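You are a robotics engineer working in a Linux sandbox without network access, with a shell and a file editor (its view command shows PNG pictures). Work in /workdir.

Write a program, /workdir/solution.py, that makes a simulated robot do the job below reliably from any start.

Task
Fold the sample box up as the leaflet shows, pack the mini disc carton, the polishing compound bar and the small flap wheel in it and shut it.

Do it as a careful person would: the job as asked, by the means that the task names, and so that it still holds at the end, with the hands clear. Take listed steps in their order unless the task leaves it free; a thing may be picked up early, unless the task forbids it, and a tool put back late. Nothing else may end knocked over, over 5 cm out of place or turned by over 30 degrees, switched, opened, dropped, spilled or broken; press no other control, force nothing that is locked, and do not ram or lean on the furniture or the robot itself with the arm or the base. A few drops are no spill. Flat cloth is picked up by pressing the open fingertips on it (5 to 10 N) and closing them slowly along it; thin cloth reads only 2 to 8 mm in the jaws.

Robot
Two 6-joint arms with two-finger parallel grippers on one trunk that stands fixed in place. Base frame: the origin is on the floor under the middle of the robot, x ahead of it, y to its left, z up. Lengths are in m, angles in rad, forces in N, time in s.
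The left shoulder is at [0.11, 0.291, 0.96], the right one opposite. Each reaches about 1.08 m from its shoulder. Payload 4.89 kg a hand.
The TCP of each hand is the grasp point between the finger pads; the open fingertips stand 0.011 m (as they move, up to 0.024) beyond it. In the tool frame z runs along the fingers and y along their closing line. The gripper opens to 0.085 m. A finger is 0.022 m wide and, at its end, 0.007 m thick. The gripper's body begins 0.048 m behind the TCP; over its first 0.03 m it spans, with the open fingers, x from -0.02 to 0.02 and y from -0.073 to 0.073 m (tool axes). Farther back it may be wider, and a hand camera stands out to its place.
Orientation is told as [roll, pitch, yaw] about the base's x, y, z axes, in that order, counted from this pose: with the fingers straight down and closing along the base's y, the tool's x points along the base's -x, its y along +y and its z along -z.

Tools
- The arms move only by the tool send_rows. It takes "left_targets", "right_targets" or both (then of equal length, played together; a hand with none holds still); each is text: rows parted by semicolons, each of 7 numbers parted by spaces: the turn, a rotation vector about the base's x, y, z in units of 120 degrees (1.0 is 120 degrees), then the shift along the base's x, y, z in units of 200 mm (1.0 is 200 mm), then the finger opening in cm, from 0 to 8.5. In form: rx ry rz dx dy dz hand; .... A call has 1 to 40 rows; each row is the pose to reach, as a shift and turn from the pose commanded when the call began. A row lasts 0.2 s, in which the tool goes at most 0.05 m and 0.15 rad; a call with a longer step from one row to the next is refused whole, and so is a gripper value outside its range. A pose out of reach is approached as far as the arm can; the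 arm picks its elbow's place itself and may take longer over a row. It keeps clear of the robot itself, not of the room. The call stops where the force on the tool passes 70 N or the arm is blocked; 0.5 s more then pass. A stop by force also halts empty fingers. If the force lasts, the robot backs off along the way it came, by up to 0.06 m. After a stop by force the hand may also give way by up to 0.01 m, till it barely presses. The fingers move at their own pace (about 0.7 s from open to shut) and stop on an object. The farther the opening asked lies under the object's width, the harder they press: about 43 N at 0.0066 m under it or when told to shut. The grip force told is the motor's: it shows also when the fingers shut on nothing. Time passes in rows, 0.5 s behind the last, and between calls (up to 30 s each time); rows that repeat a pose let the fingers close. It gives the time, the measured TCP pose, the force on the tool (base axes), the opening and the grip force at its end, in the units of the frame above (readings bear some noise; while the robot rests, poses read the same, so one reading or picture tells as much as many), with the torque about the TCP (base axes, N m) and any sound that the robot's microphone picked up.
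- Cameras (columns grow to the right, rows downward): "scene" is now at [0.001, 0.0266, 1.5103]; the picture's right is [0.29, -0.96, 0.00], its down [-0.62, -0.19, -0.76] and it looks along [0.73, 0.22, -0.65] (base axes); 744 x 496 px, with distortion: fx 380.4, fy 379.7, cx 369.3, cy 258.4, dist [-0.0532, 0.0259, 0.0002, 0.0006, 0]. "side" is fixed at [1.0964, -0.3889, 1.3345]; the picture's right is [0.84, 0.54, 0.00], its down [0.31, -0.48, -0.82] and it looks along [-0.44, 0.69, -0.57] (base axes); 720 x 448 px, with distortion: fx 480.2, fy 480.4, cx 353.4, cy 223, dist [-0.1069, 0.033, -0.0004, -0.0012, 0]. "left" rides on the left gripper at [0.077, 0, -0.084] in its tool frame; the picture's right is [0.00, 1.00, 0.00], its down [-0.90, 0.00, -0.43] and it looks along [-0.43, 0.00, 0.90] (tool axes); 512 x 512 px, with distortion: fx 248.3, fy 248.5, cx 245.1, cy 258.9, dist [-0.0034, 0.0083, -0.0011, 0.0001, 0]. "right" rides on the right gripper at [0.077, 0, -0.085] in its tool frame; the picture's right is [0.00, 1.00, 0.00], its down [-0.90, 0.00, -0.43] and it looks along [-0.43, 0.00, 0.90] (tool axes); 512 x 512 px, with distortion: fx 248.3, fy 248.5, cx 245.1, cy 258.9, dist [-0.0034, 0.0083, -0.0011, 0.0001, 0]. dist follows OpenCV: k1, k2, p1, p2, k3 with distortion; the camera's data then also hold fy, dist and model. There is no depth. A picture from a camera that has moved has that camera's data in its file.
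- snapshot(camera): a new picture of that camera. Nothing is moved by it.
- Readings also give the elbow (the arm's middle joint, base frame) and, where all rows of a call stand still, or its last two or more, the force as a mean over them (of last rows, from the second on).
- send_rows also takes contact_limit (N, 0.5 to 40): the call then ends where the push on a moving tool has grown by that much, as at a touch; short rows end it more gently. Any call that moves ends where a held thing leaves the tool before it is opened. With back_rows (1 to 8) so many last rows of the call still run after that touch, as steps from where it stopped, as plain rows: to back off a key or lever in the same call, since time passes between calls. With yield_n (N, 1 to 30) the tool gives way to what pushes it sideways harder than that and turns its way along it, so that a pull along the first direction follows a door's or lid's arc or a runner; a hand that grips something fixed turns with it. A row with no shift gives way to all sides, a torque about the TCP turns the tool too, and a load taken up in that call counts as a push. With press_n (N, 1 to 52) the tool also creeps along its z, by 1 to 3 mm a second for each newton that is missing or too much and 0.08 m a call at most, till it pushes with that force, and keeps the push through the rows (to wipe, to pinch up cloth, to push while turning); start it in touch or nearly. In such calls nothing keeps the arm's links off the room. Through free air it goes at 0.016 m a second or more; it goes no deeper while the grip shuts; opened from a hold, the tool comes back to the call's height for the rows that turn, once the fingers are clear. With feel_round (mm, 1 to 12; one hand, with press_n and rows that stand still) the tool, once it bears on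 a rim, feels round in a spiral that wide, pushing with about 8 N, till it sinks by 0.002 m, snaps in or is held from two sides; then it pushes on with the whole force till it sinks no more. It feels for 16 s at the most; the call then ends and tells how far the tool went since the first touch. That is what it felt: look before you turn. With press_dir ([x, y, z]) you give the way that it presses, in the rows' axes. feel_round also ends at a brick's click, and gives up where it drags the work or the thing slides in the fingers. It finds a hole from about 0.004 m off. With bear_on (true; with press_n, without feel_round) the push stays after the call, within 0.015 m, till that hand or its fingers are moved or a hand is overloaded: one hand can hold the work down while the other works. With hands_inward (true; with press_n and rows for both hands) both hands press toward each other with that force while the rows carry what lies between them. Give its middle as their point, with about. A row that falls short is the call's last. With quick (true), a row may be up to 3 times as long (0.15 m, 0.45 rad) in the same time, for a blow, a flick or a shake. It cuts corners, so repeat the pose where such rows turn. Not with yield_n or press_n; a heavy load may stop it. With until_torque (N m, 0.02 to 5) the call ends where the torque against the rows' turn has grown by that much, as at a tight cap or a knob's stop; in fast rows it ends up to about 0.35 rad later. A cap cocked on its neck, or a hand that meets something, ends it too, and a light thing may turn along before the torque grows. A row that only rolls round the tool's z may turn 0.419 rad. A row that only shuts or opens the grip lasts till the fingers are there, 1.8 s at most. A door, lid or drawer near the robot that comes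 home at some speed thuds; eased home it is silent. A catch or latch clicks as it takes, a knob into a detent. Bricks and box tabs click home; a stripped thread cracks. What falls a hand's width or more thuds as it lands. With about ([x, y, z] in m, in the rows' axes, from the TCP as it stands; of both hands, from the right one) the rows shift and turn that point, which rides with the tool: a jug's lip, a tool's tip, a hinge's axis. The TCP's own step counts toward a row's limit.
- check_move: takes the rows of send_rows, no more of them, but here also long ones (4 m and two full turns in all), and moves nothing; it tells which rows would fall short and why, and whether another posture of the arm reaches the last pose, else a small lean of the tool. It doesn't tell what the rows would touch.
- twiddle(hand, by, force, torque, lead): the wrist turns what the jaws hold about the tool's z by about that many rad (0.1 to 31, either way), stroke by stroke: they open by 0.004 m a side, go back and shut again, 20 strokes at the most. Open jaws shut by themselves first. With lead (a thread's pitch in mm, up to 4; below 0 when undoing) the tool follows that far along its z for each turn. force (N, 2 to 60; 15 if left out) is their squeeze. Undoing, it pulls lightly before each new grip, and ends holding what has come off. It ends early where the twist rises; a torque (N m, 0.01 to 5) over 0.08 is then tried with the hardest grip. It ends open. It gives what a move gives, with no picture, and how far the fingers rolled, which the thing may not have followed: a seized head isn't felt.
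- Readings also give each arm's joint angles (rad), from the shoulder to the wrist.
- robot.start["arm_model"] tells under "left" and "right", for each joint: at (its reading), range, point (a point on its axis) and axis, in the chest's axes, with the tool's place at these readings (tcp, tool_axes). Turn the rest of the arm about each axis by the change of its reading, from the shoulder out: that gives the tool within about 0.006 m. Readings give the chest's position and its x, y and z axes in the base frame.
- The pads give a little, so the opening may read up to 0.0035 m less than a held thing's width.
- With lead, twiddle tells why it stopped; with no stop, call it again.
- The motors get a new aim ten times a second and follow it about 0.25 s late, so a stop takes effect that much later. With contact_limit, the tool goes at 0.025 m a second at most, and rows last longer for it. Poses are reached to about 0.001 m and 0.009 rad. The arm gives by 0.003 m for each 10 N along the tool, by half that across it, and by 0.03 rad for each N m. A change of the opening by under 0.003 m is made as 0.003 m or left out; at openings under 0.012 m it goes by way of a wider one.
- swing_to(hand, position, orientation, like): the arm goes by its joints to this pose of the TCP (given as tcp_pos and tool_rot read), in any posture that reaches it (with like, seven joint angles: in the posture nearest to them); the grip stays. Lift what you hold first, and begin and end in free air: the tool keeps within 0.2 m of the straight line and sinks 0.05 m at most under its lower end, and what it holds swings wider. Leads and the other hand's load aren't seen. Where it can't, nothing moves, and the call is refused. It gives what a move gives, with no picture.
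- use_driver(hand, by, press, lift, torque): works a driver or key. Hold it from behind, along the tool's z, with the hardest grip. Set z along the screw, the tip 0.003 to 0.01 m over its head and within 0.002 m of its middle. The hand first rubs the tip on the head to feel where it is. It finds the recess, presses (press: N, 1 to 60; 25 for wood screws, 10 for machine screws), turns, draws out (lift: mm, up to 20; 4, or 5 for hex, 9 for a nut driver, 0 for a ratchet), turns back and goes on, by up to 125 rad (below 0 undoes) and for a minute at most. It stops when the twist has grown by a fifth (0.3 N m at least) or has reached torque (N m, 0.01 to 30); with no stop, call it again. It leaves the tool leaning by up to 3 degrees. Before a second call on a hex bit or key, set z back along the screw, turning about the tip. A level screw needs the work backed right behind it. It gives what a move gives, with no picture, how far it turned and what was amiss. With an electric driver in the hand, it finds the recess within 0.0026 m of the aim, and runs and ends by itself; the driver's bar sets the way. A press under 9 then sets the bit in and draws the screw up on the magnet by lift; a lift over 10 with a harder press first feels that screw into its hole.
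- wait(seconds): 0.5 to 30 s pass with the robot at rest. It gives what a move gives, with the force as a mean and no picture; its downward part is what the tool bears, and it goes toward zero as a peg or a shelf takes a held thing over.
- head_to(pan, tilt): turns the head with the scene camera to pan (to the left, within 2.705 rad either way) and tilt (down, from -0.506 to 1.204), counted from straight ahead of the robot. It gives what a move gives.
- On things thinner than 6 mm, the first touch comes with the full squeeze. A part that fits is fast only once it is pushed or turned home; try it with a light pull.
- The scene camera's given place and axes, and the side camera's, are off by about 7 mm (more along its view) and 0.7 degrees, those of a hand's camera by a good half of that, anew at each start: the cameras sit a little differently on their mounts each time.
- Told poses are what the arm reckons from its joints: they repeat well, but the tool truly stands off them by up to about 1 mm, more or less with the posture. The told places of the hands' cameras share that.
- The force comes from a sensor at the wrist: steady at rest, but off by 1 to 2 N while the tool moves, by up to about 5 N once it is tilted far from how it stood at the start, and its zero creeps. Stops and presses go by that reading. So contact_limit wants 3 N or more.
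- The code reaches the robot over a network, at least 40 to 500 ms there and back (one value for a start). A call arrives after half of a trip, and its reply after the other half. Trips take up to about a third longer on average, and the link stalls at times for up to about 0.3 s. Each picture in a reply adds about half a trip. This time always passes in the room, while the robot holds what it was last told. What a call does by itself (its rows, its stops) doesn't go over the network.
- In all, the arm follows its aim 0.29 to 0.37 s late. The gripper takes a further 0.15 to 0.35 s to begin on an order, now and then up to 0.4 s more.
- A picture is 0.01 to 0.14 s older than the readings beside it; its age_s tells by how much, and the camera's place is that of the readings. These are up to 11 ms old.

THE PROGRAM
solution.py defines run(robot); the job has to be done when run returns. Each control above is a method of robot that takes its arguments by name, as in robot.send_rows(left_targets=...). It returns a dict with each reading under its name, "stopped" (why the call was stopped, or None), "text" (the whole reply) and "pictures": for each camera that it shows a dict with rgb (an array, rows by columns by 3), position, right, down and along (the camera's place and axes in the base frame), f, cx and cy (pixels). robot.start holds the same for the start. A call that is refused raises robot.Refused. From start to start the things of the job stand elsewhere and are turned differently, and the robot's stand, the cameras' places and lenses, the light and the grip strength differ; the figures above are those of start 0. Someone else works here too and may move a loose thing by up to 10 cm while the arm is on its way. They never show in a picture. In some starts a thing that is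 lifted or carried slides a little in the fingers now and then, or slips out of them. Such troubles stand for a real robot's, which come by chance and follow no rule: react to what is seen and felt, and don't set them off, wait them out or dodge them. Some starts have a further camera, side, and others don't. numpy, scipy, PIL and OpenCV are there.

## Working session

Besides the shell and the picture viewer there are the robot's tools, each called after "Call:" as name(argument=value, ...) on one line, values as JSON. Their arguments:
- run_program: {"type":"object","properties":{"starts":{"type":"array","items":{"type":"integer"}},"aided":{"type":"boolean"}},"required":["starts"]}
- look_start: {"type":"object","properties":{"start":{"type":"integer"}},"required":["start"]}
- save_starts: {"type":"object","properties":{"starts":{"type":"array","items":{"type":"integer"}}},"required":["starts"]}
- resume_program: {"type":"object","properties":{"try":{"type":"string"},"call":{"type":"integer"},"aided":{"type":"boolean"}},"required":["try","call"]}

Start 0 reads:
t: 0.0
left_tcp_pos: [0.5376, 0.4616, 1.0468]
left_tool_rot: [-0.002, 0.0, 0.004]
left_contact_force: [0.0, 0.0, 0.0]
left_torque: [0.0, 0.0, 0.0]
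left_grip_width: 0.0853
left_gripper_force: 0.1
left_joint angles: [-0.372, -0.047, 0.0, 1.864, 1.817, 1.569, -0.368]
left_elbow: [0.044, 0.4059, 1.3851]
right_tcp_pos: [0.5558, -0.0731, 1.0278]
right_tool_rot: [0.002, 0.0, 0.0]
right_contact_force: [0.0, 0.0, 0.0]
right_torque: [0.0, 0.0, 0.0]
right_grip_width: 0.0853
right_gripper_force: 0.0
right_joint angles: [0.387, 0.264, 0.0, 1.566, 1.829, 1.569, 0.386]
right_elbow: [0.1601, -0.3721, 1.37]
chest position: [-0.0001, -0.0001, 0.9601]
chest axes: [[1.0, 0.0, 0.0], [0.0, 1.0, 0.0], [0.0, 0.0, 1.0]]
head pan, tilt: [0.297, 0.707]
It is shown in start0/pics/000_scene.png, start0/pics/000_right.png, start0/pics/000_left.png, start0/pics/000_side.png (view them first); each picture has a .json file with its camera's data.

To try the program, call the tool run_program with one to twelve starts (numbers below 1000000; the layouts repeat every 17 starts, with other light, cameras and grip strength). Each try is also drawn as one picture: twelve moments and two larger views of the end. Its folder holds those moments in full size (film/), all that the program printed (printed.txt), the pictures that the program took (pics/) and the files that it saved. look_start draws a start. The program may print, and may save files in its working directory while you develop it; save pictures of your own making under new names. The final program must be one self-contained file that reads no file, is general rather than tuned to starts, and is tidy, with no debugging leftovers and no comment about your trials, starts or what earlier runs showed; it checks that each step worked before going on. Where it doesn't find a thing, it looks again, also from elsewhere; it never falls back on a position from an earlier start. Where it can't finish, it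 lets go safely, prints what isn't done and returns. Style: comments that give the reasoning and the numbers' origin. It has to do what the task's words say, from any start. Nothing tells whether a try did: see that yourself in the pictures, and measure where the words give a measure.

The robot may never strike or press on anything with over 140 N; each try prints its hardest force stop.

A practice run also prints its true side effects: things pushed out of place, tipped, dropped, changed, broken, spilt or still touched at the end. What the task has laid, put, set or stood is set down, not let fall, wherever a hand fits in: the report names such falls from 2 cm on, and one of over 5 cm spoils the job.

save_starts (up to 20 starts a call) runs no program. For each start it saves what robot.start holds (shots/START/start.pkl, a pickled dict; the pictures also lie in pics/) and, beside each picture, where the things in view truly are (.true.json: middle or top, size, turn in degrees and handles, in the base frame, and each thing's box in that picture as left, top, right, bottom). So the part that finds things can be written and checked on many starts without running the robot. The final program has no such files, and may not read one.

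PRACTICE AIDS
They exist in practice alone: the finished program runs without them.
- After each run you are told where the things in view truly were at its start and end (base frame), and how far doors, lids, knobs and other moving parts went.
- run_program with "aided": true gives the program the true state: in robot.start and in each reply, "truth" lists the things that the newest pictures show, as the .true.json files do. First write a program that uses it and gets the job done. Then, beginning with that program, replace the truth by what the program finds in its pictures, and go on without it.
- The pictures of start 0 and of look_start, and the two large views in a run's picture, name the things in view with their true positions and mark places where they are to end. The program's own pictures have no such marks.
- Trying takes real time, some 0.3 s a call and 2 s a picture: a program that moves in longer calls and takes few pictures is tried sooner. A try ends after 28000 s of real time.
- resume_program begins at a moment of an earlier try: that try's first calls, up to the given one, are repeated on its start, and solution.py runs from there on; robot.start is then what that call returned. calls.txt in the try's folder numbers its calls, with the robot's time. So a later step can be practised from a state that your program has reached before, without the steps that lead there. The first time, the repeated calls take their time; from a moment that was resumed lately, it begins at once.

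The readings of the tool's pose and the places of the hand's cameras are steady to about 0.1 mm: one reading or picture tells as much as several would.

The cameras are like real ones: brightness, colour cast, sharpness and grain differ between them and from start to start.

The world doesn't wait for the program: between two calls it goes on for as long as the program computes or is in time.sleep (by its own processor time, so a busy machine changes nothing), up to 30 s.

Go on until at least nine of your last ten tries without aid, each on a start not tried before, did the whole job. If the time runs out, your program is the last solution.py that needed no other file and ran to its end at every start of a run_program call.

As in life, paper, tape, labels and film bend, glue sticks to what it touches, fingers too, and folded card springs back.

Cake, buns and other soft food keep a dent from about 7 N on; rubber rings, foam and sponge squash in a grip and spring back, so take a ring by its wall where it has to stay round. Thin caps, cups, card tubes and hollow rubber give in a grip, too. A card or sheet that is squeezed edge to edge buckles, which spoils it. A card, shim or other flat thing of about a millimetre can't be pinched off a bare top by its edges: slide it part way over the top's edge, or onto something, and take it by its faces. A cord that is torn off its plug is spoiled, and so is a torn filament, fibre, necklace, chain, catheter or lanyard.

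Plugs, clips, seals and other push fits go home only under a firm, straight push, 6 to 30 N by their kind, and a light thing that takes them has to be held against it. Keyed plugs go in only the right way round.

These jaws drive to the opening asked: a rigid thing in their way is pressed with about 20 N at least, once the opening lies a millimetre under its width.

```bash
cd /workdir; ls -laR . | head -60; cat start0/pics/*.json; nproc; free -g; python3 -c "import cv2, scipy, numpy; print(cv2.__version__, scipy.__version__, numpy.__version__)"; pip list 2>/dev/null
```

```text
.:
total 16
drwxr-xr-x  4 agent agent 4096 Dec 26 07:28 .
drwxr-xr-x 22 root  root  4096 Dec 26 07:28 ..
drwxr-xr-x  2 agent agent 4096 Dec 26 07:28 pics
drwxr-xr-x  3 agent agent 4096 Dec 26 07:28 start0

./pics:
total 8
drwxr-xr-x 2 agent agent 4096 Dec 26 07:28 .
drwxr-xr-x 4 agent agent 4096 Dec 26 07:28 ..

./start0:
total 12
drwxr-xr-x 3 agent agent 4096 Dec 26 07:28 .
drwxr-xr-x 4 agent agent 4096 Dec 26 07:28 ..
drwxr-xr-x 2 agent agent 4096 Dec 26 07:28 pics

./start0/pics:
total 1760
drwxr-xr-x 2 agent agent   4096 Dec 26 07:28 .
drwxr-xr-x 3 agent agent   4096 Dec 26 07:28 ..
-rw-r--r-- 1 agent agent    276 Jan  1  1970 000_left.json
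-rw-r--r-- 1 agent agent 388440 Jan  1  1970 000_left.png
-rw-r--r-- 1 agent agent    273 Jan  1  1970 000_right.json
-rw-r--r-- 1 agent agent 397033 Jan  1  1970 000_right.png
-rw-r--r-- 1 agent agent    271 Jan  1  1970 000_scene.json
-rw-r--r-- 1 agent agent 533871 Jan  1  1970 000_scene.png
-rw-r--r-- 1 agent agent    277 Jan  1  1970 000_side.json
-rw-r--r-- 1 agent agent 452414 Jan  1  1970 000_side.png
{"position": [0.4603, 0.4623, 1.1303], "right": [-0.0026, 1.0, -0.0025], "down": [0.9031, 0.0034, 0.4295], "along": [0.4295, -0.0012, -0.9031], "f": 248.3, "cx": 245.1, "cy": 258.9, "fy": 248.5, "dist": [-0.0034, 0.0083, -0.0011, 0.0001, 0], "model": "radial", "age_s": 0.126}{"position": [0.4791, -0.0736, 1.1125], "right": [-0.0002, 1.0, 0.0005], "down": [0.9032, -0.0, 0.4293], "along": [0.4293, 0.0006, -0.9032], "f": 248.3, "cx": 245.1, "cy": 258.9, "fy": 248.5, "dist": [-0.0034, 0.0083, -0.0011, 0.0001, 0], "model": "radial", "age_s": 0.122}{"position": [0.001, 0.0266, 1.5103], "right": [0.2927, -0.9562, 0.0], "down": [-0.6206, -0.19, -0.7608], "along": [0.7274, 0.2227, -0.649], "f": 380.4, "cx": 369.3, "cy": 258.4, "fy": 379.7, "dist": [-0.0532, 0.0259, 0.0002, 0.0006, 0], "model": "radial", "age_s": 0.11}{"position": [1.0964, -0.3889, 1.3345], "right": [0.8425, 0.5387, 0.0], "down": [0.3079, -0.4815, -0.8206], "along": [-0.4421, 0.6913, -0.5715], "f": 480.2, "cx": 353.4, "cy": 223.0, "fy": 480.4, "dist": [-0.1069, 0.033, -0.0004, -0.0012, 0], "model": "radial", "age_s": 0.132}2
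               total        used        free      shared  buff/cache   available
Mem:               3           0           3           0           0           3
Swap:              0           0           0
4.12.0 1.16.1 2.3.5
```

View /workdir/start0/pics/000_scene.png

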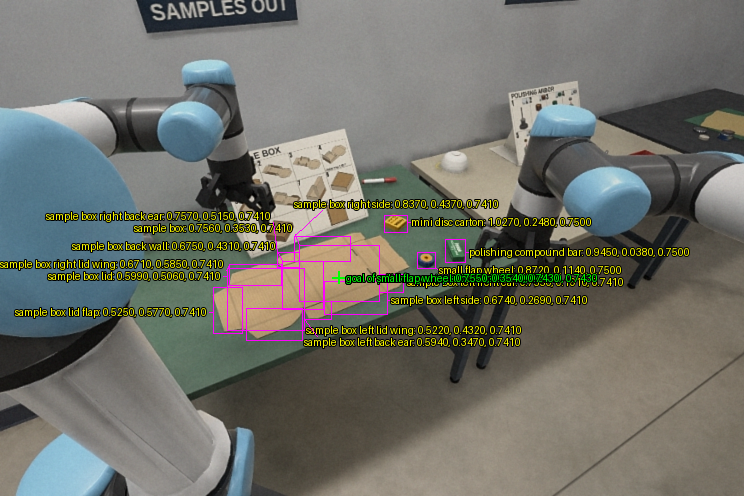

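View /workdir/start0/pics/000_right.png

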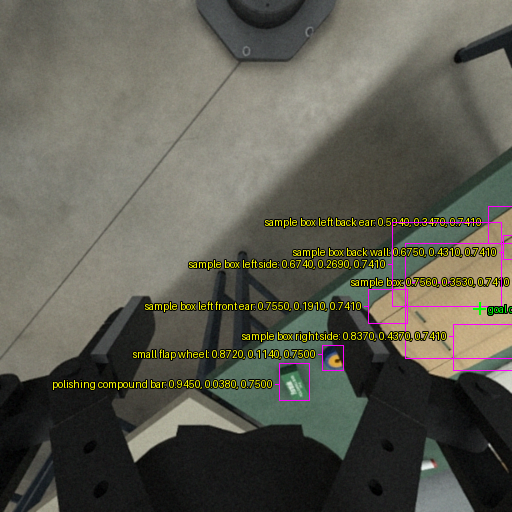

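View /workdir/start0/pics/000_left.png

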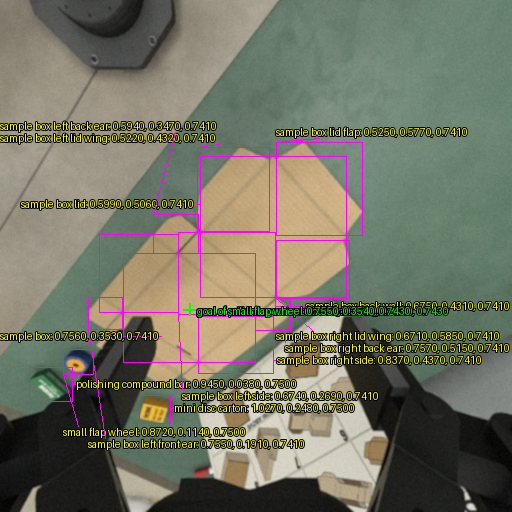

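View /workdir/start0/pics/000_side.png

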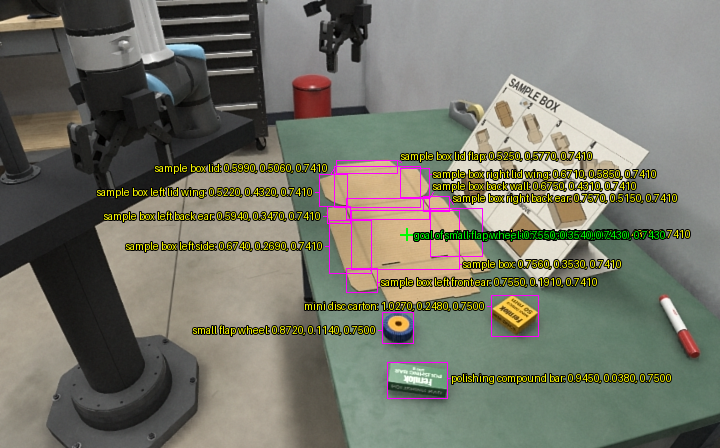

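Call:
save_starts(starts=[0,1,2,3,4,5,6,7,8,9,10,11,12,13,14,15,16])

```text
shots/0: start.pkl, pics/000_scene.true.json, pics/000_right.true.json, pics/000_left.true.json, pics/000_side.true.json
shots/1: start.pkl, pics/000_scene.true.json, pics/000_right.true.json, pics/000_left.true.json, pics/000_side.true.json
shots/2: start.pkl, pics/000_scene.true.json, pics/000_right.true.json, pics/000_left.true.json, pics/000_side.true.json
shots/3: start.pkl, pics/000_scene.true.json, pics/000_right.true.json, pics/000_left.true.json, pics/000_side.true.json
shots/4: start.pkl, pics/000_scene.true.json, pics/000_right.true.json, pics/000_left.true.json, pics/000_side.true.json
shots/5: start.pkl, pics/000_scene.true.json, pics/000_right.true.json, pics/000_left.true.json, pics/000_side.true.json
shots/6: start.pkl, pics/000_scene.true.json, pics/000_right.true.json, pics/000_left.true.json, pics/000_side.true.json
shots/7: start.pkl, pics/000_scene.true.json, pics/000_right.true.json, pics/000_left.true.json, pics/000_side.true.json
shots/8: start.pkl, pics/000_scene.true.json, pics/000_right.true.json, pics/000_left.true.json, pics/000_side.true.json
shots/9: start.pkl, pics/000_scene.true.json, pics/000_right.true.json, pics/000_left.true.json, pics/000_side.true.json
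shots/10: start.pkl, pics/000_scene.true.json, pics/000_right.true.json, pics/000_left.true.json, pics/000_side.true.json
shots/11: start.pkl, pics/000_scene.true.json, pics/000_right.true.json, pics/000_left.true.json, pics/000_side.true.json
shots/12: start.pkl, pics/000_scene.true.json, pics/000_right.true.json, pics/000_left.true.json, pics/000_side.true.json
shots/13: start.pkl, pics/000_scene.true.json, pics/000_right.true.json, pics/000_left.true.json, pics/000_side.true.json
shots/14: start.pkl, pics/000_scene.true.json, pics/000_right.true.json, pics/000_left.true.json, pics/000_side.true.json
shots/15: start.pkl, pics/000_scene.true.json, pics/000_right.true.json, pics/000_left.true.json, pics/000_side.true.json
shots/16: start.pkl, pics/000_scene.true.json, pics/000_right.true.json, pics/000_left.true.json, pics/000_side.true.json
```

```bash
cd /workdir; ls shots/0 shots/0/pics; cat shots/0/pics/000_side.true.json; python3 -c "
import pickle
d=pickle.load(open('shots/0/start.pkl','rb'))
for k,v in d.items():
    if k=='pictures':
        for c,p in v.items(): print(c,{a:(b if a!='rgb' else b.shape) for a,b in p.items()})
    else: print(k,repr(v))
"
```

```text
shots/0:
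pics
start.pkl

shots/0/pics:
000_left.json
000_left.png
000_left.true.json
000_right.json
000_right.png
000_right.true.json
000_scene.json
000_scene.png
000_scene.true.json
000_side.json
000_side.png
000_side.true.json
{"time_s": 0.0, "things": [{"name": "sample box", "centre": [0.756, 0.353, 0.741], "size": [0.183, 0.173, 0.003], "yaw": 46.0, "tilt": 0, "foot_top_z": [0.74, 0.743], "box": [351, 210, 459, 269]}, {"name": "mini disc carton", "centre": [1.027, 0.248, 0.75], "size": [0.055, 0.055, 0.02], "yaw": 160.0, "tilt": 0, "foot_top_z": [0.74, 0.76], "box": [491, 295, 538, 336]}, {"name": "sample box inside", "top": [0.755, 0.354, 0.743], "size": [0.156, 0.136], "yaw": 46.0}, {"name": "polishing compound bar", "centre": [0.945, 0.038, 0.75], "size": [0.085, 0.036, 0.02], "yaw": -157.0, "tilt": 0, "foot_top_z": [0.74, 0.76], "box": [387, 362, 447, 398]}, {"name": "small flap wheel", "centre": [0.872, 0.114, 0.75], "size": [0.05, 0.05, 0.02], "yaw": -63.0, "tilt": 0, "foot_top_z": [0.74, 0.76], "box": [382, 312, 413, 343]}, {"name": "sample box left lid wing", "centre": [0.522, 0.432, 0.741], "handles": [[0.503, 0.429, 0.741]], "moves": "turns", "axis": [-0.72, 0.7, 0.0], "pivot": [0.538, 0.444, 0.741], "now": 0.0, "shut_open": [90.0, 0.0], "box": [319, 174, 347, 206]}, {"name": "sample box lid", "centre": [0.599, 0.506, 0.741], "moves": "turns", "axis": [0.7, 0.72, 0.0], "pivot": [0.657, 0.449, 0.741], "now": 0.0, "shut_open": [90.0, 0.0], "box": [334, 166, 420, 207]}, {"name": "sample box lid flap", "centre": [0.525, 0.577, 0.741], "handles": [[0.515, 0.587, 0.741]], "moves": "turns", "axis": [0.7, 0.72, 0.0], "pivot": [0.54, 0.563, 0.741], "now": 0.0, "shut_open": [90.0, 0.0], "box": [336, 160, 397, 173]}, {"name": "sample box left back ear", "centre": [0.594, 0.347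, 0.741], "handles": [[0.585, 0.37, 0.741]], "moves": "turns", "axis": [0.7, 0.72, 0.0], "pivot": [0.614, 0.327, 0.741], "now": 0.0, "shut_open": [90.0, 0.0], "box": [327, 206, 350, 223]}, {"name": "sample box back wall", "centre": [0.675, 0.431, 0.741], "moves": "turns", "axis": [0.7, 0.72, 0.0], "pivot": [0.694, 0.413, 0.741], "now": -0.0, "shut_open": [90.0, 0.0], "box": [346, 198, 429, 219]}, {"name": "sample box right lid wing", "centre": [0.671, 0.585, 0.741], "handles": [[0.673, 0.604, 0.741]], "moves": "turns", "axis": [0.72, -0.7, 0.0], "pivot": [0.659, 0.568, 0.741], "now": 0.0, "shut_open": [90.0, 0.0], "box": [400, 168, 429, 197]}, {"name": "sample box right back ear", "centre": [0.757, 0.515, 0.741], "handles": [[0.739, 0.527, 0.741]], "moves": "turns", "axis": [0.7, 0.72, 0.0], "pivot": [0.778, 0.495, 0.741], "now": 0.0, "shut_open": [90.0, 0.0], "box": [423, 196, 449, 211]}, {"name": "sample box left side", "centre": [0.674, 0.269, 0.741], "moves": "turns", "axis": [-0.72, 0.7, 0.0], "pivot": [0.692, 0.287, 0.741], "now": 0.0, "shut_open": [90.0, 0.0], "box": [329, 220, 371, 273]}, {"name": "sample box right side", "centre": [0.837, 0.437, 0.741], "moves": "turns", "axis": [0.72, -0.7, 0.0], "pivot": [0.82, 0.418, 0.741], "now": 0.0, "shut_open": [90.0, 0.0], "box": [430, 208, 482, 256]}, {"name": "sample box left front ear", "centre": [0.755, 0.191, 0.741], "handles": [[0.778, 0.182, 0.741]], "moves": "turns", "axis": [-0.7, -0.72, 0.0], "pivot": [0.733, 0.211, 0.741], "now": -0.0, "shut_open": [90.0, 0.0], "box": [346, 268, 377, 292]}]}stopped None
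text 't: 0.0\nleft_tcp_pos: [0.5376, 0.4616, 1.0468]\nleft_tool_rot: [-0.002, 0.0, 0.004]\nleft_contact_force: [0.0, 0.0, 0.0]\nleft_torque: [0.0, 0.0, 0.0]\nleft_grip_width: 0.0853\nleft_gripper_force: 0.1\nleft_joint angles: [-0.372, -0.047, 0.0, 1.864, 1.817, 1.569, -0.368]\nleft_elbow: [0.044, 0.4059, 1.3851]\nright_tcp_pos: [0.5558, -0.0731, 1.0278]\nright_tool_rot: [0.002, 0.0, 0.0]\nright_contact_force: [0.0, 0.0, 0.0]\nright_torque: [0.0, 0.0, 0.0]\nright_grip_width: 0.0853\nright_gripper_force: 0.0\nright_joint angles: [0.387, 0.264, 0.0, 1.566, 1.829, 1.569, 0.386]\nright_elbow: [0.1601, -0.3721, 1.37]\nchest position: [-0.0001, -0.0001, 0.9601]\nchest axes: [[1.0, 0.0, 0.0], [0.0, 1.0, 0.0], [0.0, 0.0, 1.0]]\nhead pan, tilt: [0.297, 0.707]'
t 0.0
left_tcp_pos [0.5376, 0.4616, 1.0468]
left_tool_rot [-0.002, 0.0, 0.004]
left_contact_force [0.0, 0.0, 0.0]
left_torque [0.0, 0.0, 0.0]
left_grip_width 0.0853
left_gripper_force 0.1
left_joint angles [-0.372, -0.047, 0.0, 1.864, 1.817, 1.569, -0.368]
left_elbow [0.044, 0.4059, 1.3851]
right_tcp_pos [0.5558, -0.0731, 1.0278]
right_tool_rot [0.002, 0.0, 0.0]
right_contact_force [0.0, 0.0, 0.0]
right_torque [0.0, 0.0, 0.0]
right_grip_width 0.0853
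right_gripper_force 0.0
right_joint angles [0.387, 0.264, 0.0, 1.566, 1.829, 1.569, 0.386]
right_elbow [0.1601, -0.3721, 1.37]
chest position [-0.0001, -0.0001, 0.9601]
chest axes [[1.0, 0.0, 0.0], [0.0, 1.0, 0.0], [0.0, 0.0, 1.0]]
head pan, tilt [0.297, 0.707]
scene {'position': array([1.0000e-03, 2.6600e-02, 1.5103e+00]), 'right': array([ 0.2927, -0.9562,  0.    ]), 'down': array([-0.6206, -0.19  , -0.7608]), 'along': array([ 0.7274,  0.2227, -0.649 ]), 'f': 380.4, 'cx': 369.3, 'cy': 258.4, 'fy': 379.7, 'dist': array([-0.0532,  0.0259,  0.0002,  0.0006,  0.    ]), 'model': 'radial', 'age_s': 0.11, 'rgb': (496, 744, 3)}
right {'position': array([ 0.4791, -0.0736,  1.1125]), 'right': array([-2.e-04,  1.e+00,  5.e-04]), 'down': array([ 0.9032, -0.    ,  0.4293]), 'along': array([ 4.293e-01,  6.000e-04, -9.032e-01]), 'f': 248.3, 'cx': 245.1, 'cy': 258.9, 'fy': 248.5, 'dist': array([-0.0034,  0.0083, -0.0011,  0.0001,  0.    ]), 'model': 'radial', 'age_s': 0.122, 'rgb': (512, 512, 3)}
left {'position': array([0.4603, 0.4623, 1.1303]), 'right': array([-0.0026,  1.    , -0.0025]), 'down': array([0.9031, 0.0034, 0.4295]), 'along': array([ 0.4295, -0.0012, -0.9031]), 'f': 248.3, 'cx': 245.1, 'cy': 258.9, 'fy': 248.5, 'dist': array([-0.0034,  0.0083, -0.0011,  0.0001,  0.    ]), 'model': 'radial', 'age_s': 0.126, 'rgb': (512, 512, 3)}
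side {'position': array([ 1.0964, -0.3889,  1.3345]), 'right': array([0.8425, 0.5387, 0.    ]), 'down': array([ 0.3079, -0.4815, -0.8206]), 'along': array([-0.4421,  0.6913, -0.5715]), 'f': 480.2, 'cx': 353.4, 'cy': 223.0, 'fy': 480.4, 'dist': array([-0.1069,  0.033 , -0.0004, -0.0012,  0.    ]), 'model': 'radial', 'age_s': 0.132, 'rgb': (448, 720, 3)}
arm_model {'left': {'at': [-0.37106, -0.04677, 0.0, 1.86419, 1.81706, 1.56853, -0.36844], 'range': [[-2.96706, 2.96706], [-1.65806, 1.95477], [0.0, 0.0], [0.03491, 2.86234], [-1.15192, 4.76475], [-2.96706, 2.96706], [-3.05433, 3.05433]], 'point': [[0.06, 0.42, 0.0], [0.1101, 0.2914, 0.0], [0.1101, 0.2914, 0.0], [0.044, 0.4063, 0.4245], [0.3983, 0.5441, 0.3288], [0.4443, 0.4258, 0.3288], [0.5376, 0.4618, 0.2288]], 'axis': [[0.0, 0.0, -1.0], [-0.3627, 0.9319, 0.0], [0.0, 0.0, 0.0], [-0.3627, 0.9319, 0.0], [0.3627, -0.9319, 0.0], [0.9319, 0.3627, -0.0004], [-0.0005, 0.0023, 1.0]], 'slides': [False, False, False, False, False, False, False], 'tcp': [0.5376, 0.4615, 0.0868], 'tool_axes': [[-1.0, -0.0027, -0.0005], [-0.0027, 1.0, -0.0023], [0.0005, -0.0023, -1.0]]}, 'right': {'at': [0.38711, 0.26442, 0.0, 1.56504, 1.82998, 1.56992, 0.38659], 'range': [[-2.96706, 2.96706], [-1.65806, 1.95477], [0.0, 0.0], [0.03491, 2.86234], [-1.15192, 4.76475], [-2.96706, 2.96706], [-3.05433, 3.05433]], 'point': [[0.06, -0.42, 0.0], [0.0079, -0.2922, 0.0], [0.0079, -0.2922, 0.0], [0.1602, -0.3716, 0.4102], [0.5111, -0.2285, 0.3099], [0.4632, -0.1109, 0.3099], [0.5558, -0.0731, 0.21]], 'axis': [[0.0, 0.0, 1.0], [-0.3775, 0.926, 0.0], [0.0, 0.0, 0.0], [-0.3775, 0.926, 0.0], [0.3775, -0.926, 0.0], [-0.926, -0.3775, -0.0004], [0.0001, 0.001, -1.0]], 'slides': [False, False, False, False, False, False, False], 'tcp': [0.5558, -0.0729, 0.0679], 'tool_axes':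 [[-1.0, -0.0005, -0.0001], [-0.0005, 1.0, 0.001], [0.0001, 0.001, -1.0]]}}
```

View /workdir/shots/0/pics/000_side.png

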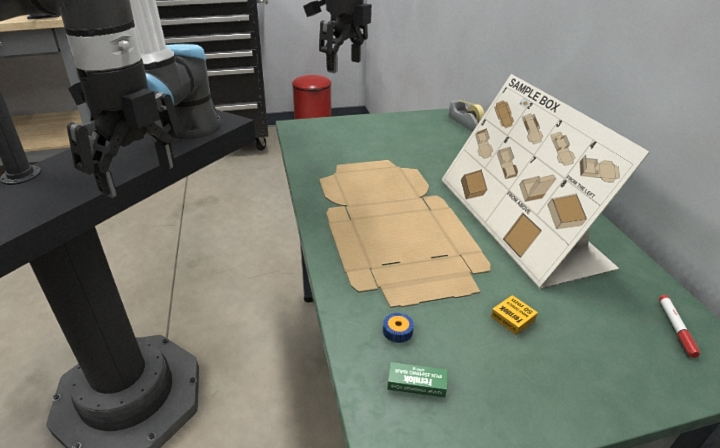

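View /workdir/shots/0/pics/000_left.png

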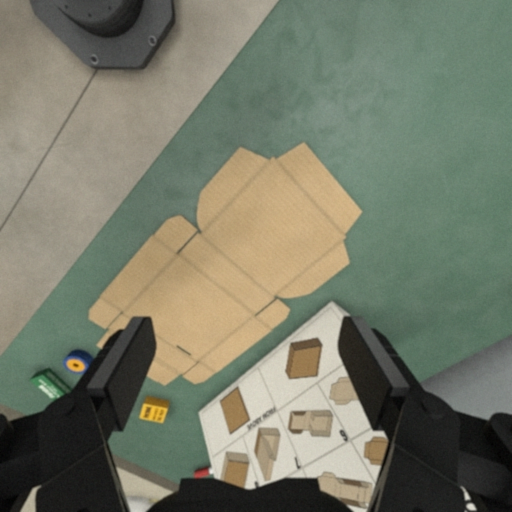

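```bash
cd /workdir; cat > montage.py <<'EOF'
import sys, cv2, numpy as np
def montage(files, out, cols, scale=1.0, labels=None):
    ims=[]
    for i,f in enumerate(files):
        im=cv2.imread(f) if isinstance(f,str) else f
        if im is None: continue
        im=cv2.resize(im,None,fx=scale,fy=scale,interpolation=cv2.INTER_AREA if scale<1 else cv2.INTER_CUBIC)
        cv2.putText(im,str(labels[i] if labels else (f[-28:] if isinstance(f,str) else i)),(4,16),cv2.FONT_HERSHEY_SIMPLEX,0.5,(0,255,255),1)
        ims.append(im)
    h=max(i.shape[0] for i in ims); w=max(i.shape[1] for i in ims)
    rows=(len(ims)+cols-1)//cols
    M=np.zeros((rows*h,cols*w,3),np.uint8)
    for k,im in enumerate(ims):
        r,c=divmod(k,cols); M[r*h:r*h+im.shape[0],c*w:c*w+im.shape[1]]=im
    cv2.imwrite(out,M)
if __name__=='__main__':
    montage(sys.argv[4:],sys.argv[1],int(sys.argv[2]),float(sys.argv[3]))
EOF
mkdir -p v; python3 montage.py v/a.png 3 0.85 shots/{0,1,2,3,4,5,6,7,8}/pics/000_scene.png;  python3 montage.py v/b.png 3 0.85 shots/{9,10,11,12,13,14,15,16}/pics/000_scene.png
python3 - <<'EOF'
import json,glob,pickle,numpy as np
for s in range(17):
    T={}
    for f in glob.glob(f'shots/{s}/pics/*.true.json'):
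        for t in json.load(open(f))['things']: T[t['name']]=t
    d=pickle.load(open(f'shots/{s}/start.pkl','rb'))
    b=T['sample box']
    l=T.get('sample box lid')
    v=np.array(l['centre'])-np.array(b['centre'])
    print(s,list(d['pictures']),b['centre'],b['size'],b['yaw'],'lid dir',round(np.degrees(np.arctan2(v[1],v[0]))),T['sample box inside']['size'], d['left_tcp_pos'], d['right_tcp_pos'])
    for n,t in T.items():
        if not n.startswith('sample box'): print('      ',n,t['centre'],t['size'],t['yaw'])
    if s in(0,1,2): 
        for n,t in T.items():
            if n.startswith('sample box'): print('   ',{k:v for k,v in t.items() if k!='box'})
EOF
```

```text
0 ['scene', 'right', 'left', 'side'] [0.756, 0.353, 0.741] [0.183, 0.173, 0.003] 46.0 lid dir 136 [0.156, 0.136] [0.5376, 0.4616, 1.0468] [0.5558, -0.0731, 1.0278]
       mini disc carton [1.027, 0.248, 0.75] [0.055, 0.055, 0.02] 160.0
       polishing compound bar [0.945, 0.038, 0.75] [0.085, 0.036, 0.02] -157.0
       small flap wheel [0.872, 0.114, 0.75] [0.05, 0.05, 0.02] -63.0
    {'name': 'sample box', 'centre': [0.756, 0.353, 0.741], 'size': [0.183, 0.173, 0.003], 'yaw': 46.0, 'tilt': 0, 'foot_top_z': [0.74, 0.743]}
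    {'name': 'sample box inside', 'top': [0.755, 0.354, 0.743], 'size': [0.156, 0.136], 'yaw': 46.0}
    {'name': 'sample box left lid wing', 'centre': [0.522, 0.432, 0.741], 'handles': [[0.503, 0.429, 0.741]], 'moves': 'turns', 'axis': [-0.72, 0.7, 0.0], 'pivot': [0.538, 0.444, 0.741], 'now': 0.0, 'shut_open': [90.0, 0.0]}
    {'name': 'sample box lid', 'centre': [0.599, 0.506, 0.741], 'moves': 'turns', 'axis': [0.7, 0.72, 0.0], 'pivot': [0.657, 0.449, 0.741], 'now': 0.0, 'shut_open': [90.0, 0.0]}
    {'name': 'sample box lid flap', 'centre': [0.525, 0.577, 0.741], 'handles': [[0.515, 0.587, 0.741]], 'moves': 'turns', 'axis': [0.7, 0.72, 0.0], 'pivot': [0.54, 0.563, 0.741], 'now': 0.0, 'shut_open': [90.0, 0.0]}
    {'name': 'sample box left back ear', 'centre': [0.594, 0.347, 0.741], 'handles': [[0.585, 0.37, 0.741]], 'moves': 'turns', 'axis': [0.7, 0.72, 0.0], 'pivot': [0.614, 0.327, 0.741], 'now': 0.0, 'shut_open': [90.0, 0.0]}
    {'name': 'sample box back wall', 'centre': [0.675, 0.431, 0.741], 'moves': 'turns', 'axis': [0.7, 0.72, 0.0], 'pivot': [0.694, 0.413, 0.741], 'now': -0.0, 'shut_open': [90.0, 0.0]}
    {'name': 'sample box right lid wing', 'centre': [0.671, 0.585, 0.741], 'handles': [[0.673, 0.604, 0.741]], 'moves': 'turns', 'axis': [0.72, -0.7, 0.0], 'pivot': [0.659, 0.568, 0.741], 'now': 0.0, 'shut_open': [90.0, 0.0]}
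    {'name': 'sample box right back ear', 'centre': [0.757, 0.515, 0.741], 'handles': [[0.739, 0.527, 0.741]], 'moves': 'turns', 'axis': [0.7, 0.72, 0.0], 'pivot': [0.778, 0.495, 0.741], 'now': 0.0, 'shut_open': [90.0, 0.0]}
    {'name': 'sample box left side', 'centre': [0.674, 0.269, 0.741], 'moves': 'turns', 'axis': [-0.72, 0.7, 0.0], 'pivot': [0.692, 0.287, 0.741], 'now': 0.0, 'shut_open': [90.0, 0.0]}
    {'name': 'sample box right side', 'centre': [0.837, 0.437, 0.741], 'moves': 'turns', 'axis': [0.72, -0.7, 0.0], 'pivot': [0.82, 0.418, 0.741], 'now': 0.0, 'shut_open': [90.0, 0.0]}
    {'name': 'sample box left front ear', 'centre': [0.755, 0.191, 0.741], 'handles': [[0.778, 0.182, 0.741]], 'moves': 'turns', 'axis': [-0.7, -0.72, 0.0], 'pivot': [0.733, 0.211, 0.741], 'now': -0.0, 'shut_open': [90.0, 0.0]}
1 ['scene', 'right', 'left', 'side'] [0.759, -0.199, 0.741] [0.183, 0.173, 0.003] -1.0 lid dir 89 [0.156, 0.136] [0.5577, -0.0508, 0.977] [0.459, -0.5696, 1.0693]
       mini disc carton [0.666, -0.516, 0.75] [0.055, 0.055, 0.02] 62.0
       polishing compound bar [0.861, -0.507, 0.75] [0.085, 0.036, 0.02] -60.0
       small flap wheel [0.922, -0.404, 0.75] [0.05, 0.05, 0.02] -7.0
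    {'name': 'sample box', 'centre': [0.759, -0.199, 0.741], 'size': [0.183, 0.173, 0.003], 'yaw': -1.0, 'tilt': 0, 'foot_top_z': [0.74, 0.743]}
    {'name': 'sample box inside', 'top': [0.759, -0.198, 0.743], 'size': [0.156, 0.136], 'yaw': -1.0}
    {'name': 'sample box left back ear', 'centre': [0.644, -0.086, 0.741], 'handles': [[0.655, -0.064, 0.741]], 'moves': 'turns', 'axis': [1.0, -0.02, 0.0], 'pivot': [0.643, -0.114, 0.741], 'now': 0.0, 'shut_open': [90.0, 0.0]}
    {'name': 'sample box left lid wing', 'centre': [0.656, 0.025, 0.741], 'handles': [[0.641, 0.037, 0.741]], 'moves': 'turns', 'axis': [0.02, 1.0, 0.0], 'pivot': [0.676, 0.021, 0.741], 'now': 0.0, 'shut_open': [90.0, 0.0]}
    {'name': 'sample box left side', 'centre': [0.642, -0.197, 0.741], 'moves': 'turns', 'axis': [0.02, 1.0, 0.0], 'pivot': [0.668, -0.198, 0.741], 'now': 0.0, 'shut_open': [90.0, 0.0]}
    {'name': 'sample box back wall', 'centre': [0.761, -0.087, 0.741], 'moves': 'turns', 'axis': [1.0, -0.02, 0.0], 'pivot': [0.761, -0.113, 0.741], 'now': -0.0, 'shut_open': [90.0, 0.0]}
    {'name': 'sample box lid', 'centre': [0.763, 0.02, 0.741], 'moves': 'turns', 'axis': [1.0, -0.02, 0.0], 'pivot': [0.761, -0.062, 0.741], 'now': 0.0, 'shut_open': [90.0, 0.0]}
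    {'name': 'sample box lid flap', 'centre': [0.765, 0.122, 0.741], 'handles': [[0.765, 0.136, 0.741]], 'moves': 'turns', 'axis': [1.0, -0.02, 0.0], 'pivot': [0.764, 0.101, 0.741], 'now': 0.0, 'shut_open': [90.0, 0.0]}
    {'name': 'sample box left front ear', 'centre': [0.64, -0.31, 0.741], 'handles': [[0.65, -0.333, 0.741]], 'moves': 'turns', 'axis': [-1.0, 0.02, 0.0], 'pivot': [0.64, -0.281, 0.741], 'now': -0.0, 'shut_open': [90.0, 0.0]}
    {'name': 'sample box right lid wing', 'centre': [0.87, 0.021, 0.741], 'handles': [[0.885, 0.033, 0.741]], 'moves': 'turns', 'axis': [-0.02, -1.0, 0.0], 'pivot': [0.85, 0.018, 0.741], 'now': 0.0, 'shut_open': [90.0, 0.0]}
    {'name': 'sample box right back ear', 'centre': [0.878, -0.09, 0.741], 'handles': [[0.874, -0.068, 0.741]], 'moves': 'turns', 'axis': [1.0, -0.02, 0.0], 'pivot': [0.878, -0.118, 0.741], 'now': 0.0, 'shut_open': [90.0, 0.0]}
    {'name': 'sample box front wall', 'centre': [0.757, -0.312, 0.741], 'moves': 'turns', 'axis': [-1.0, 0.02, 0.0], 'pivot': [0.758, -0.286, 0.741], 'now': -0.0, 'shut_open': [90.0, 0.0]}
    {'name': 'sample box wall top', 'centre': [0.757, -0.341, 0.741], 'moves': 'turns', 'axis': [-1.0, 0.02, 0.0], 'pivot': [0.757, -0.337, 0.741], 'now': -0.0, 'shut_open': [90.0, 0.0]}
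2 ['scene', 'right', 'left', 'side'] [0.799, -0.124, 0.741] [0.183, 0.173, 0.003] -3.0 lid dir 87 [0.156, 0.136] [0.5578, 0.0556, 1.0388] [0.6125, -0.5106, 0.9796]
       mini disc carton [0.687, -0.404, 0.75] [0.055, 0.055, 0.02] 67.0
       polishing compound bar [0.938, -0.541, 0.75] [0.085, 0.036, 0.02] -49.0
       small flap wheel [0.899, -0.42, 0.75] [0.05, 0.05, 0.02] 55.0
    {'name': 'sample box', 'centre': [0.799, -0.124, 0.741], 'size': [0.183, 0.173, 0.003], 'yaw': -3.0, 'tilt': 0, 'foot_top_z': [0.74, 0.743]}
    {'name': 'sample box inside', 'top': [0.799, -0.122, 0.743], 'size': [0.156, 0.136], 'yaw': -3.0}
    {'name': 'sample box left back ear', 'centre': [0.688, -0.006, 0.741], 'handles': [[0.699, 0.015, 0.741]], 'moves': 'turns', 'axis': [1.0, -0.05, 0.0], 'pivot': [0.686, -0.035, 0.741], 'now': 0.0, 'shut_open': [90.0, 0.0]}
    {'name': 'sample box left lid wing', 'centre': [0.704, 0.104, 0.741], 'handles': [[0.689, 0.117, 0.741]], 'moves': 'turns', 'axis': [0.05, 1.0, 0.0], 'pivot': [0.723, 0.1, 0.741], 'now': 0.0, 'shut_open': [90.0, 0.0]}
    {'name': 'sample box left side', 'centre': [0.682, -0.118, 0.741], 'moves': 'turns', 'axis': [0.05, 1.0, 0.0], 'pivot': [0.708, -0.119, 0.741], 'now': 0.0, 'shut_open': [90.0, 0.0]}
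    {'name': 'sample box inner wall', 'centre': [0.79, -0.293, 0.741], 'handles': [[0.79, -0.31, 0.741]], 'moves': 'turns', 'axis': [-1.0, 0.05, 0.0], 'pivot': [0.792, -0.268, 0.741], 'now': -0.0, 'shut_open': [90.0, 0.0]}
    {'name': 'sample box left front ear', 'centre': [0.677, -0.23, 0.741], 'handles': [[0.686, -0.253, 0.741]], 'moves': 'turns', 'axis': [-1.0, 0.05, 0.0], 'pivot': [0.677, -0.201, 0.741], 'now': -0.0, 'shut_open': [90.0, 0.0]}
    {'name': 'sample box wall top', 'centre': [0.792, -0.265, 0.741], 'moves': 'turns', 'axis': [-1.0, 0.05, 0.0], 'pivot': [0.792, -0.261, 0.741], 'now': -0.0, 'shut_open': [90.0, 0.0]}
    {'name': 'sample box lid', 'centre': [0.81, 0.095, 0.741], 'moves': 'turns', 'axis': [1.0, -0.05, 0.0], 'pivot': [0.806, 0.014, 0.741], 'now': 0.0, 'shut_open': [90.0, 0.0]}
    {'name': 'sample box back wall', 'centre': [0.805, -0.012, 0.741], 'moves': 'turns', 'axis': [1.0, -0.05, 0.0], 'pivot': [0.803, -0.037, 0.741], 'now': -0.0, 'shut_open': [90.0, 0.0]}
    {'name': 'sample box front wall', 'centre': [0.793, -0.236, 0.741], 'moves': 'turns', 'axis': [-1.0, 0.05, 0.0], 'pivot': [0.795, -0.21, 0.741], 'now': -0.0, 'shut_open': [90.0, 0.0]}
    {'name': 'sample box lid flap', 'centre': [0.815, 0.198, 0.741], 'handles': [[0.816, 0.211, 0.741]], 'moves': 'turns', 'axis': [1.0, -0.05, 0.0], 'pivot': [0.814, 0.176, 0.741], 'now': 0.0, 'shut_open': [90.0, 0.0]}
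3 ['scene', 'right', 'left', 'side'] [0.792, -0.108, 0.741] [0.183, 0.173, 0.003] -21.0 lid dir 69 [0.156, 0.136] [0.555, 0.0791, 1.0023] [0.4969, -0.4028, 1.0301]
       mini disc carton [0.675, -0.362, 0.75] [0.055, 0.055, 0.02] -101.0
       polishing compound bar [0.765, -0.448, 0.75] [0.085, 0.036, 0.02] -146.0
       small flap wheel [0.861, -0.543, 0.75] [0.05, 0.05, 0.02] 119.0
4 ['scene', 'right', 'left', 'side'] [0.817, -0.115, 0.741] [0.183, 0.173, 0.003] 14.0 lid dir 104 [0.156, 0.136] [0.558, 0.0533, 1.0693] [0.5101, -0.5055, 0.9885]
       mini disc carton [0.731, -0.478, 0.75] [0.055, 0.055, 0.02] -128.0
       polishing compound bar [0.805, -0.389, 0.75] [0.085, 0.036, 0.02] -166.0
       small flap wheel [1.003, -0.396, 0.75] [0.05, 0.05, 0.02] -159.0
5 ['scene', 'right', 'left', 'side'] [0.817, -0.074, 0.741] [0.183, 0.173, 0.003] 2.0 lid dir 92 [0.156, 0.136] [0.6395, 0.1388, 0.9733] [0.626, -0.4132, 1.0574]
       mini disc carton [0.985, -0.351, 0.75] [0.055, 0.055, 0.02] -86.0
       polishing compound bar [0.725, -0.438, 0.75] [0.085, 0.036, 0.02] 174.0
       small flap wheel [0.859, -0.43, 0.75] [0.05, 0.05, 0.02] -11.0Traceback (most recent call last):
  File "<stdin>", line 9, in <module>
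TypeError: 'NoneType' object is not subscriptable
```

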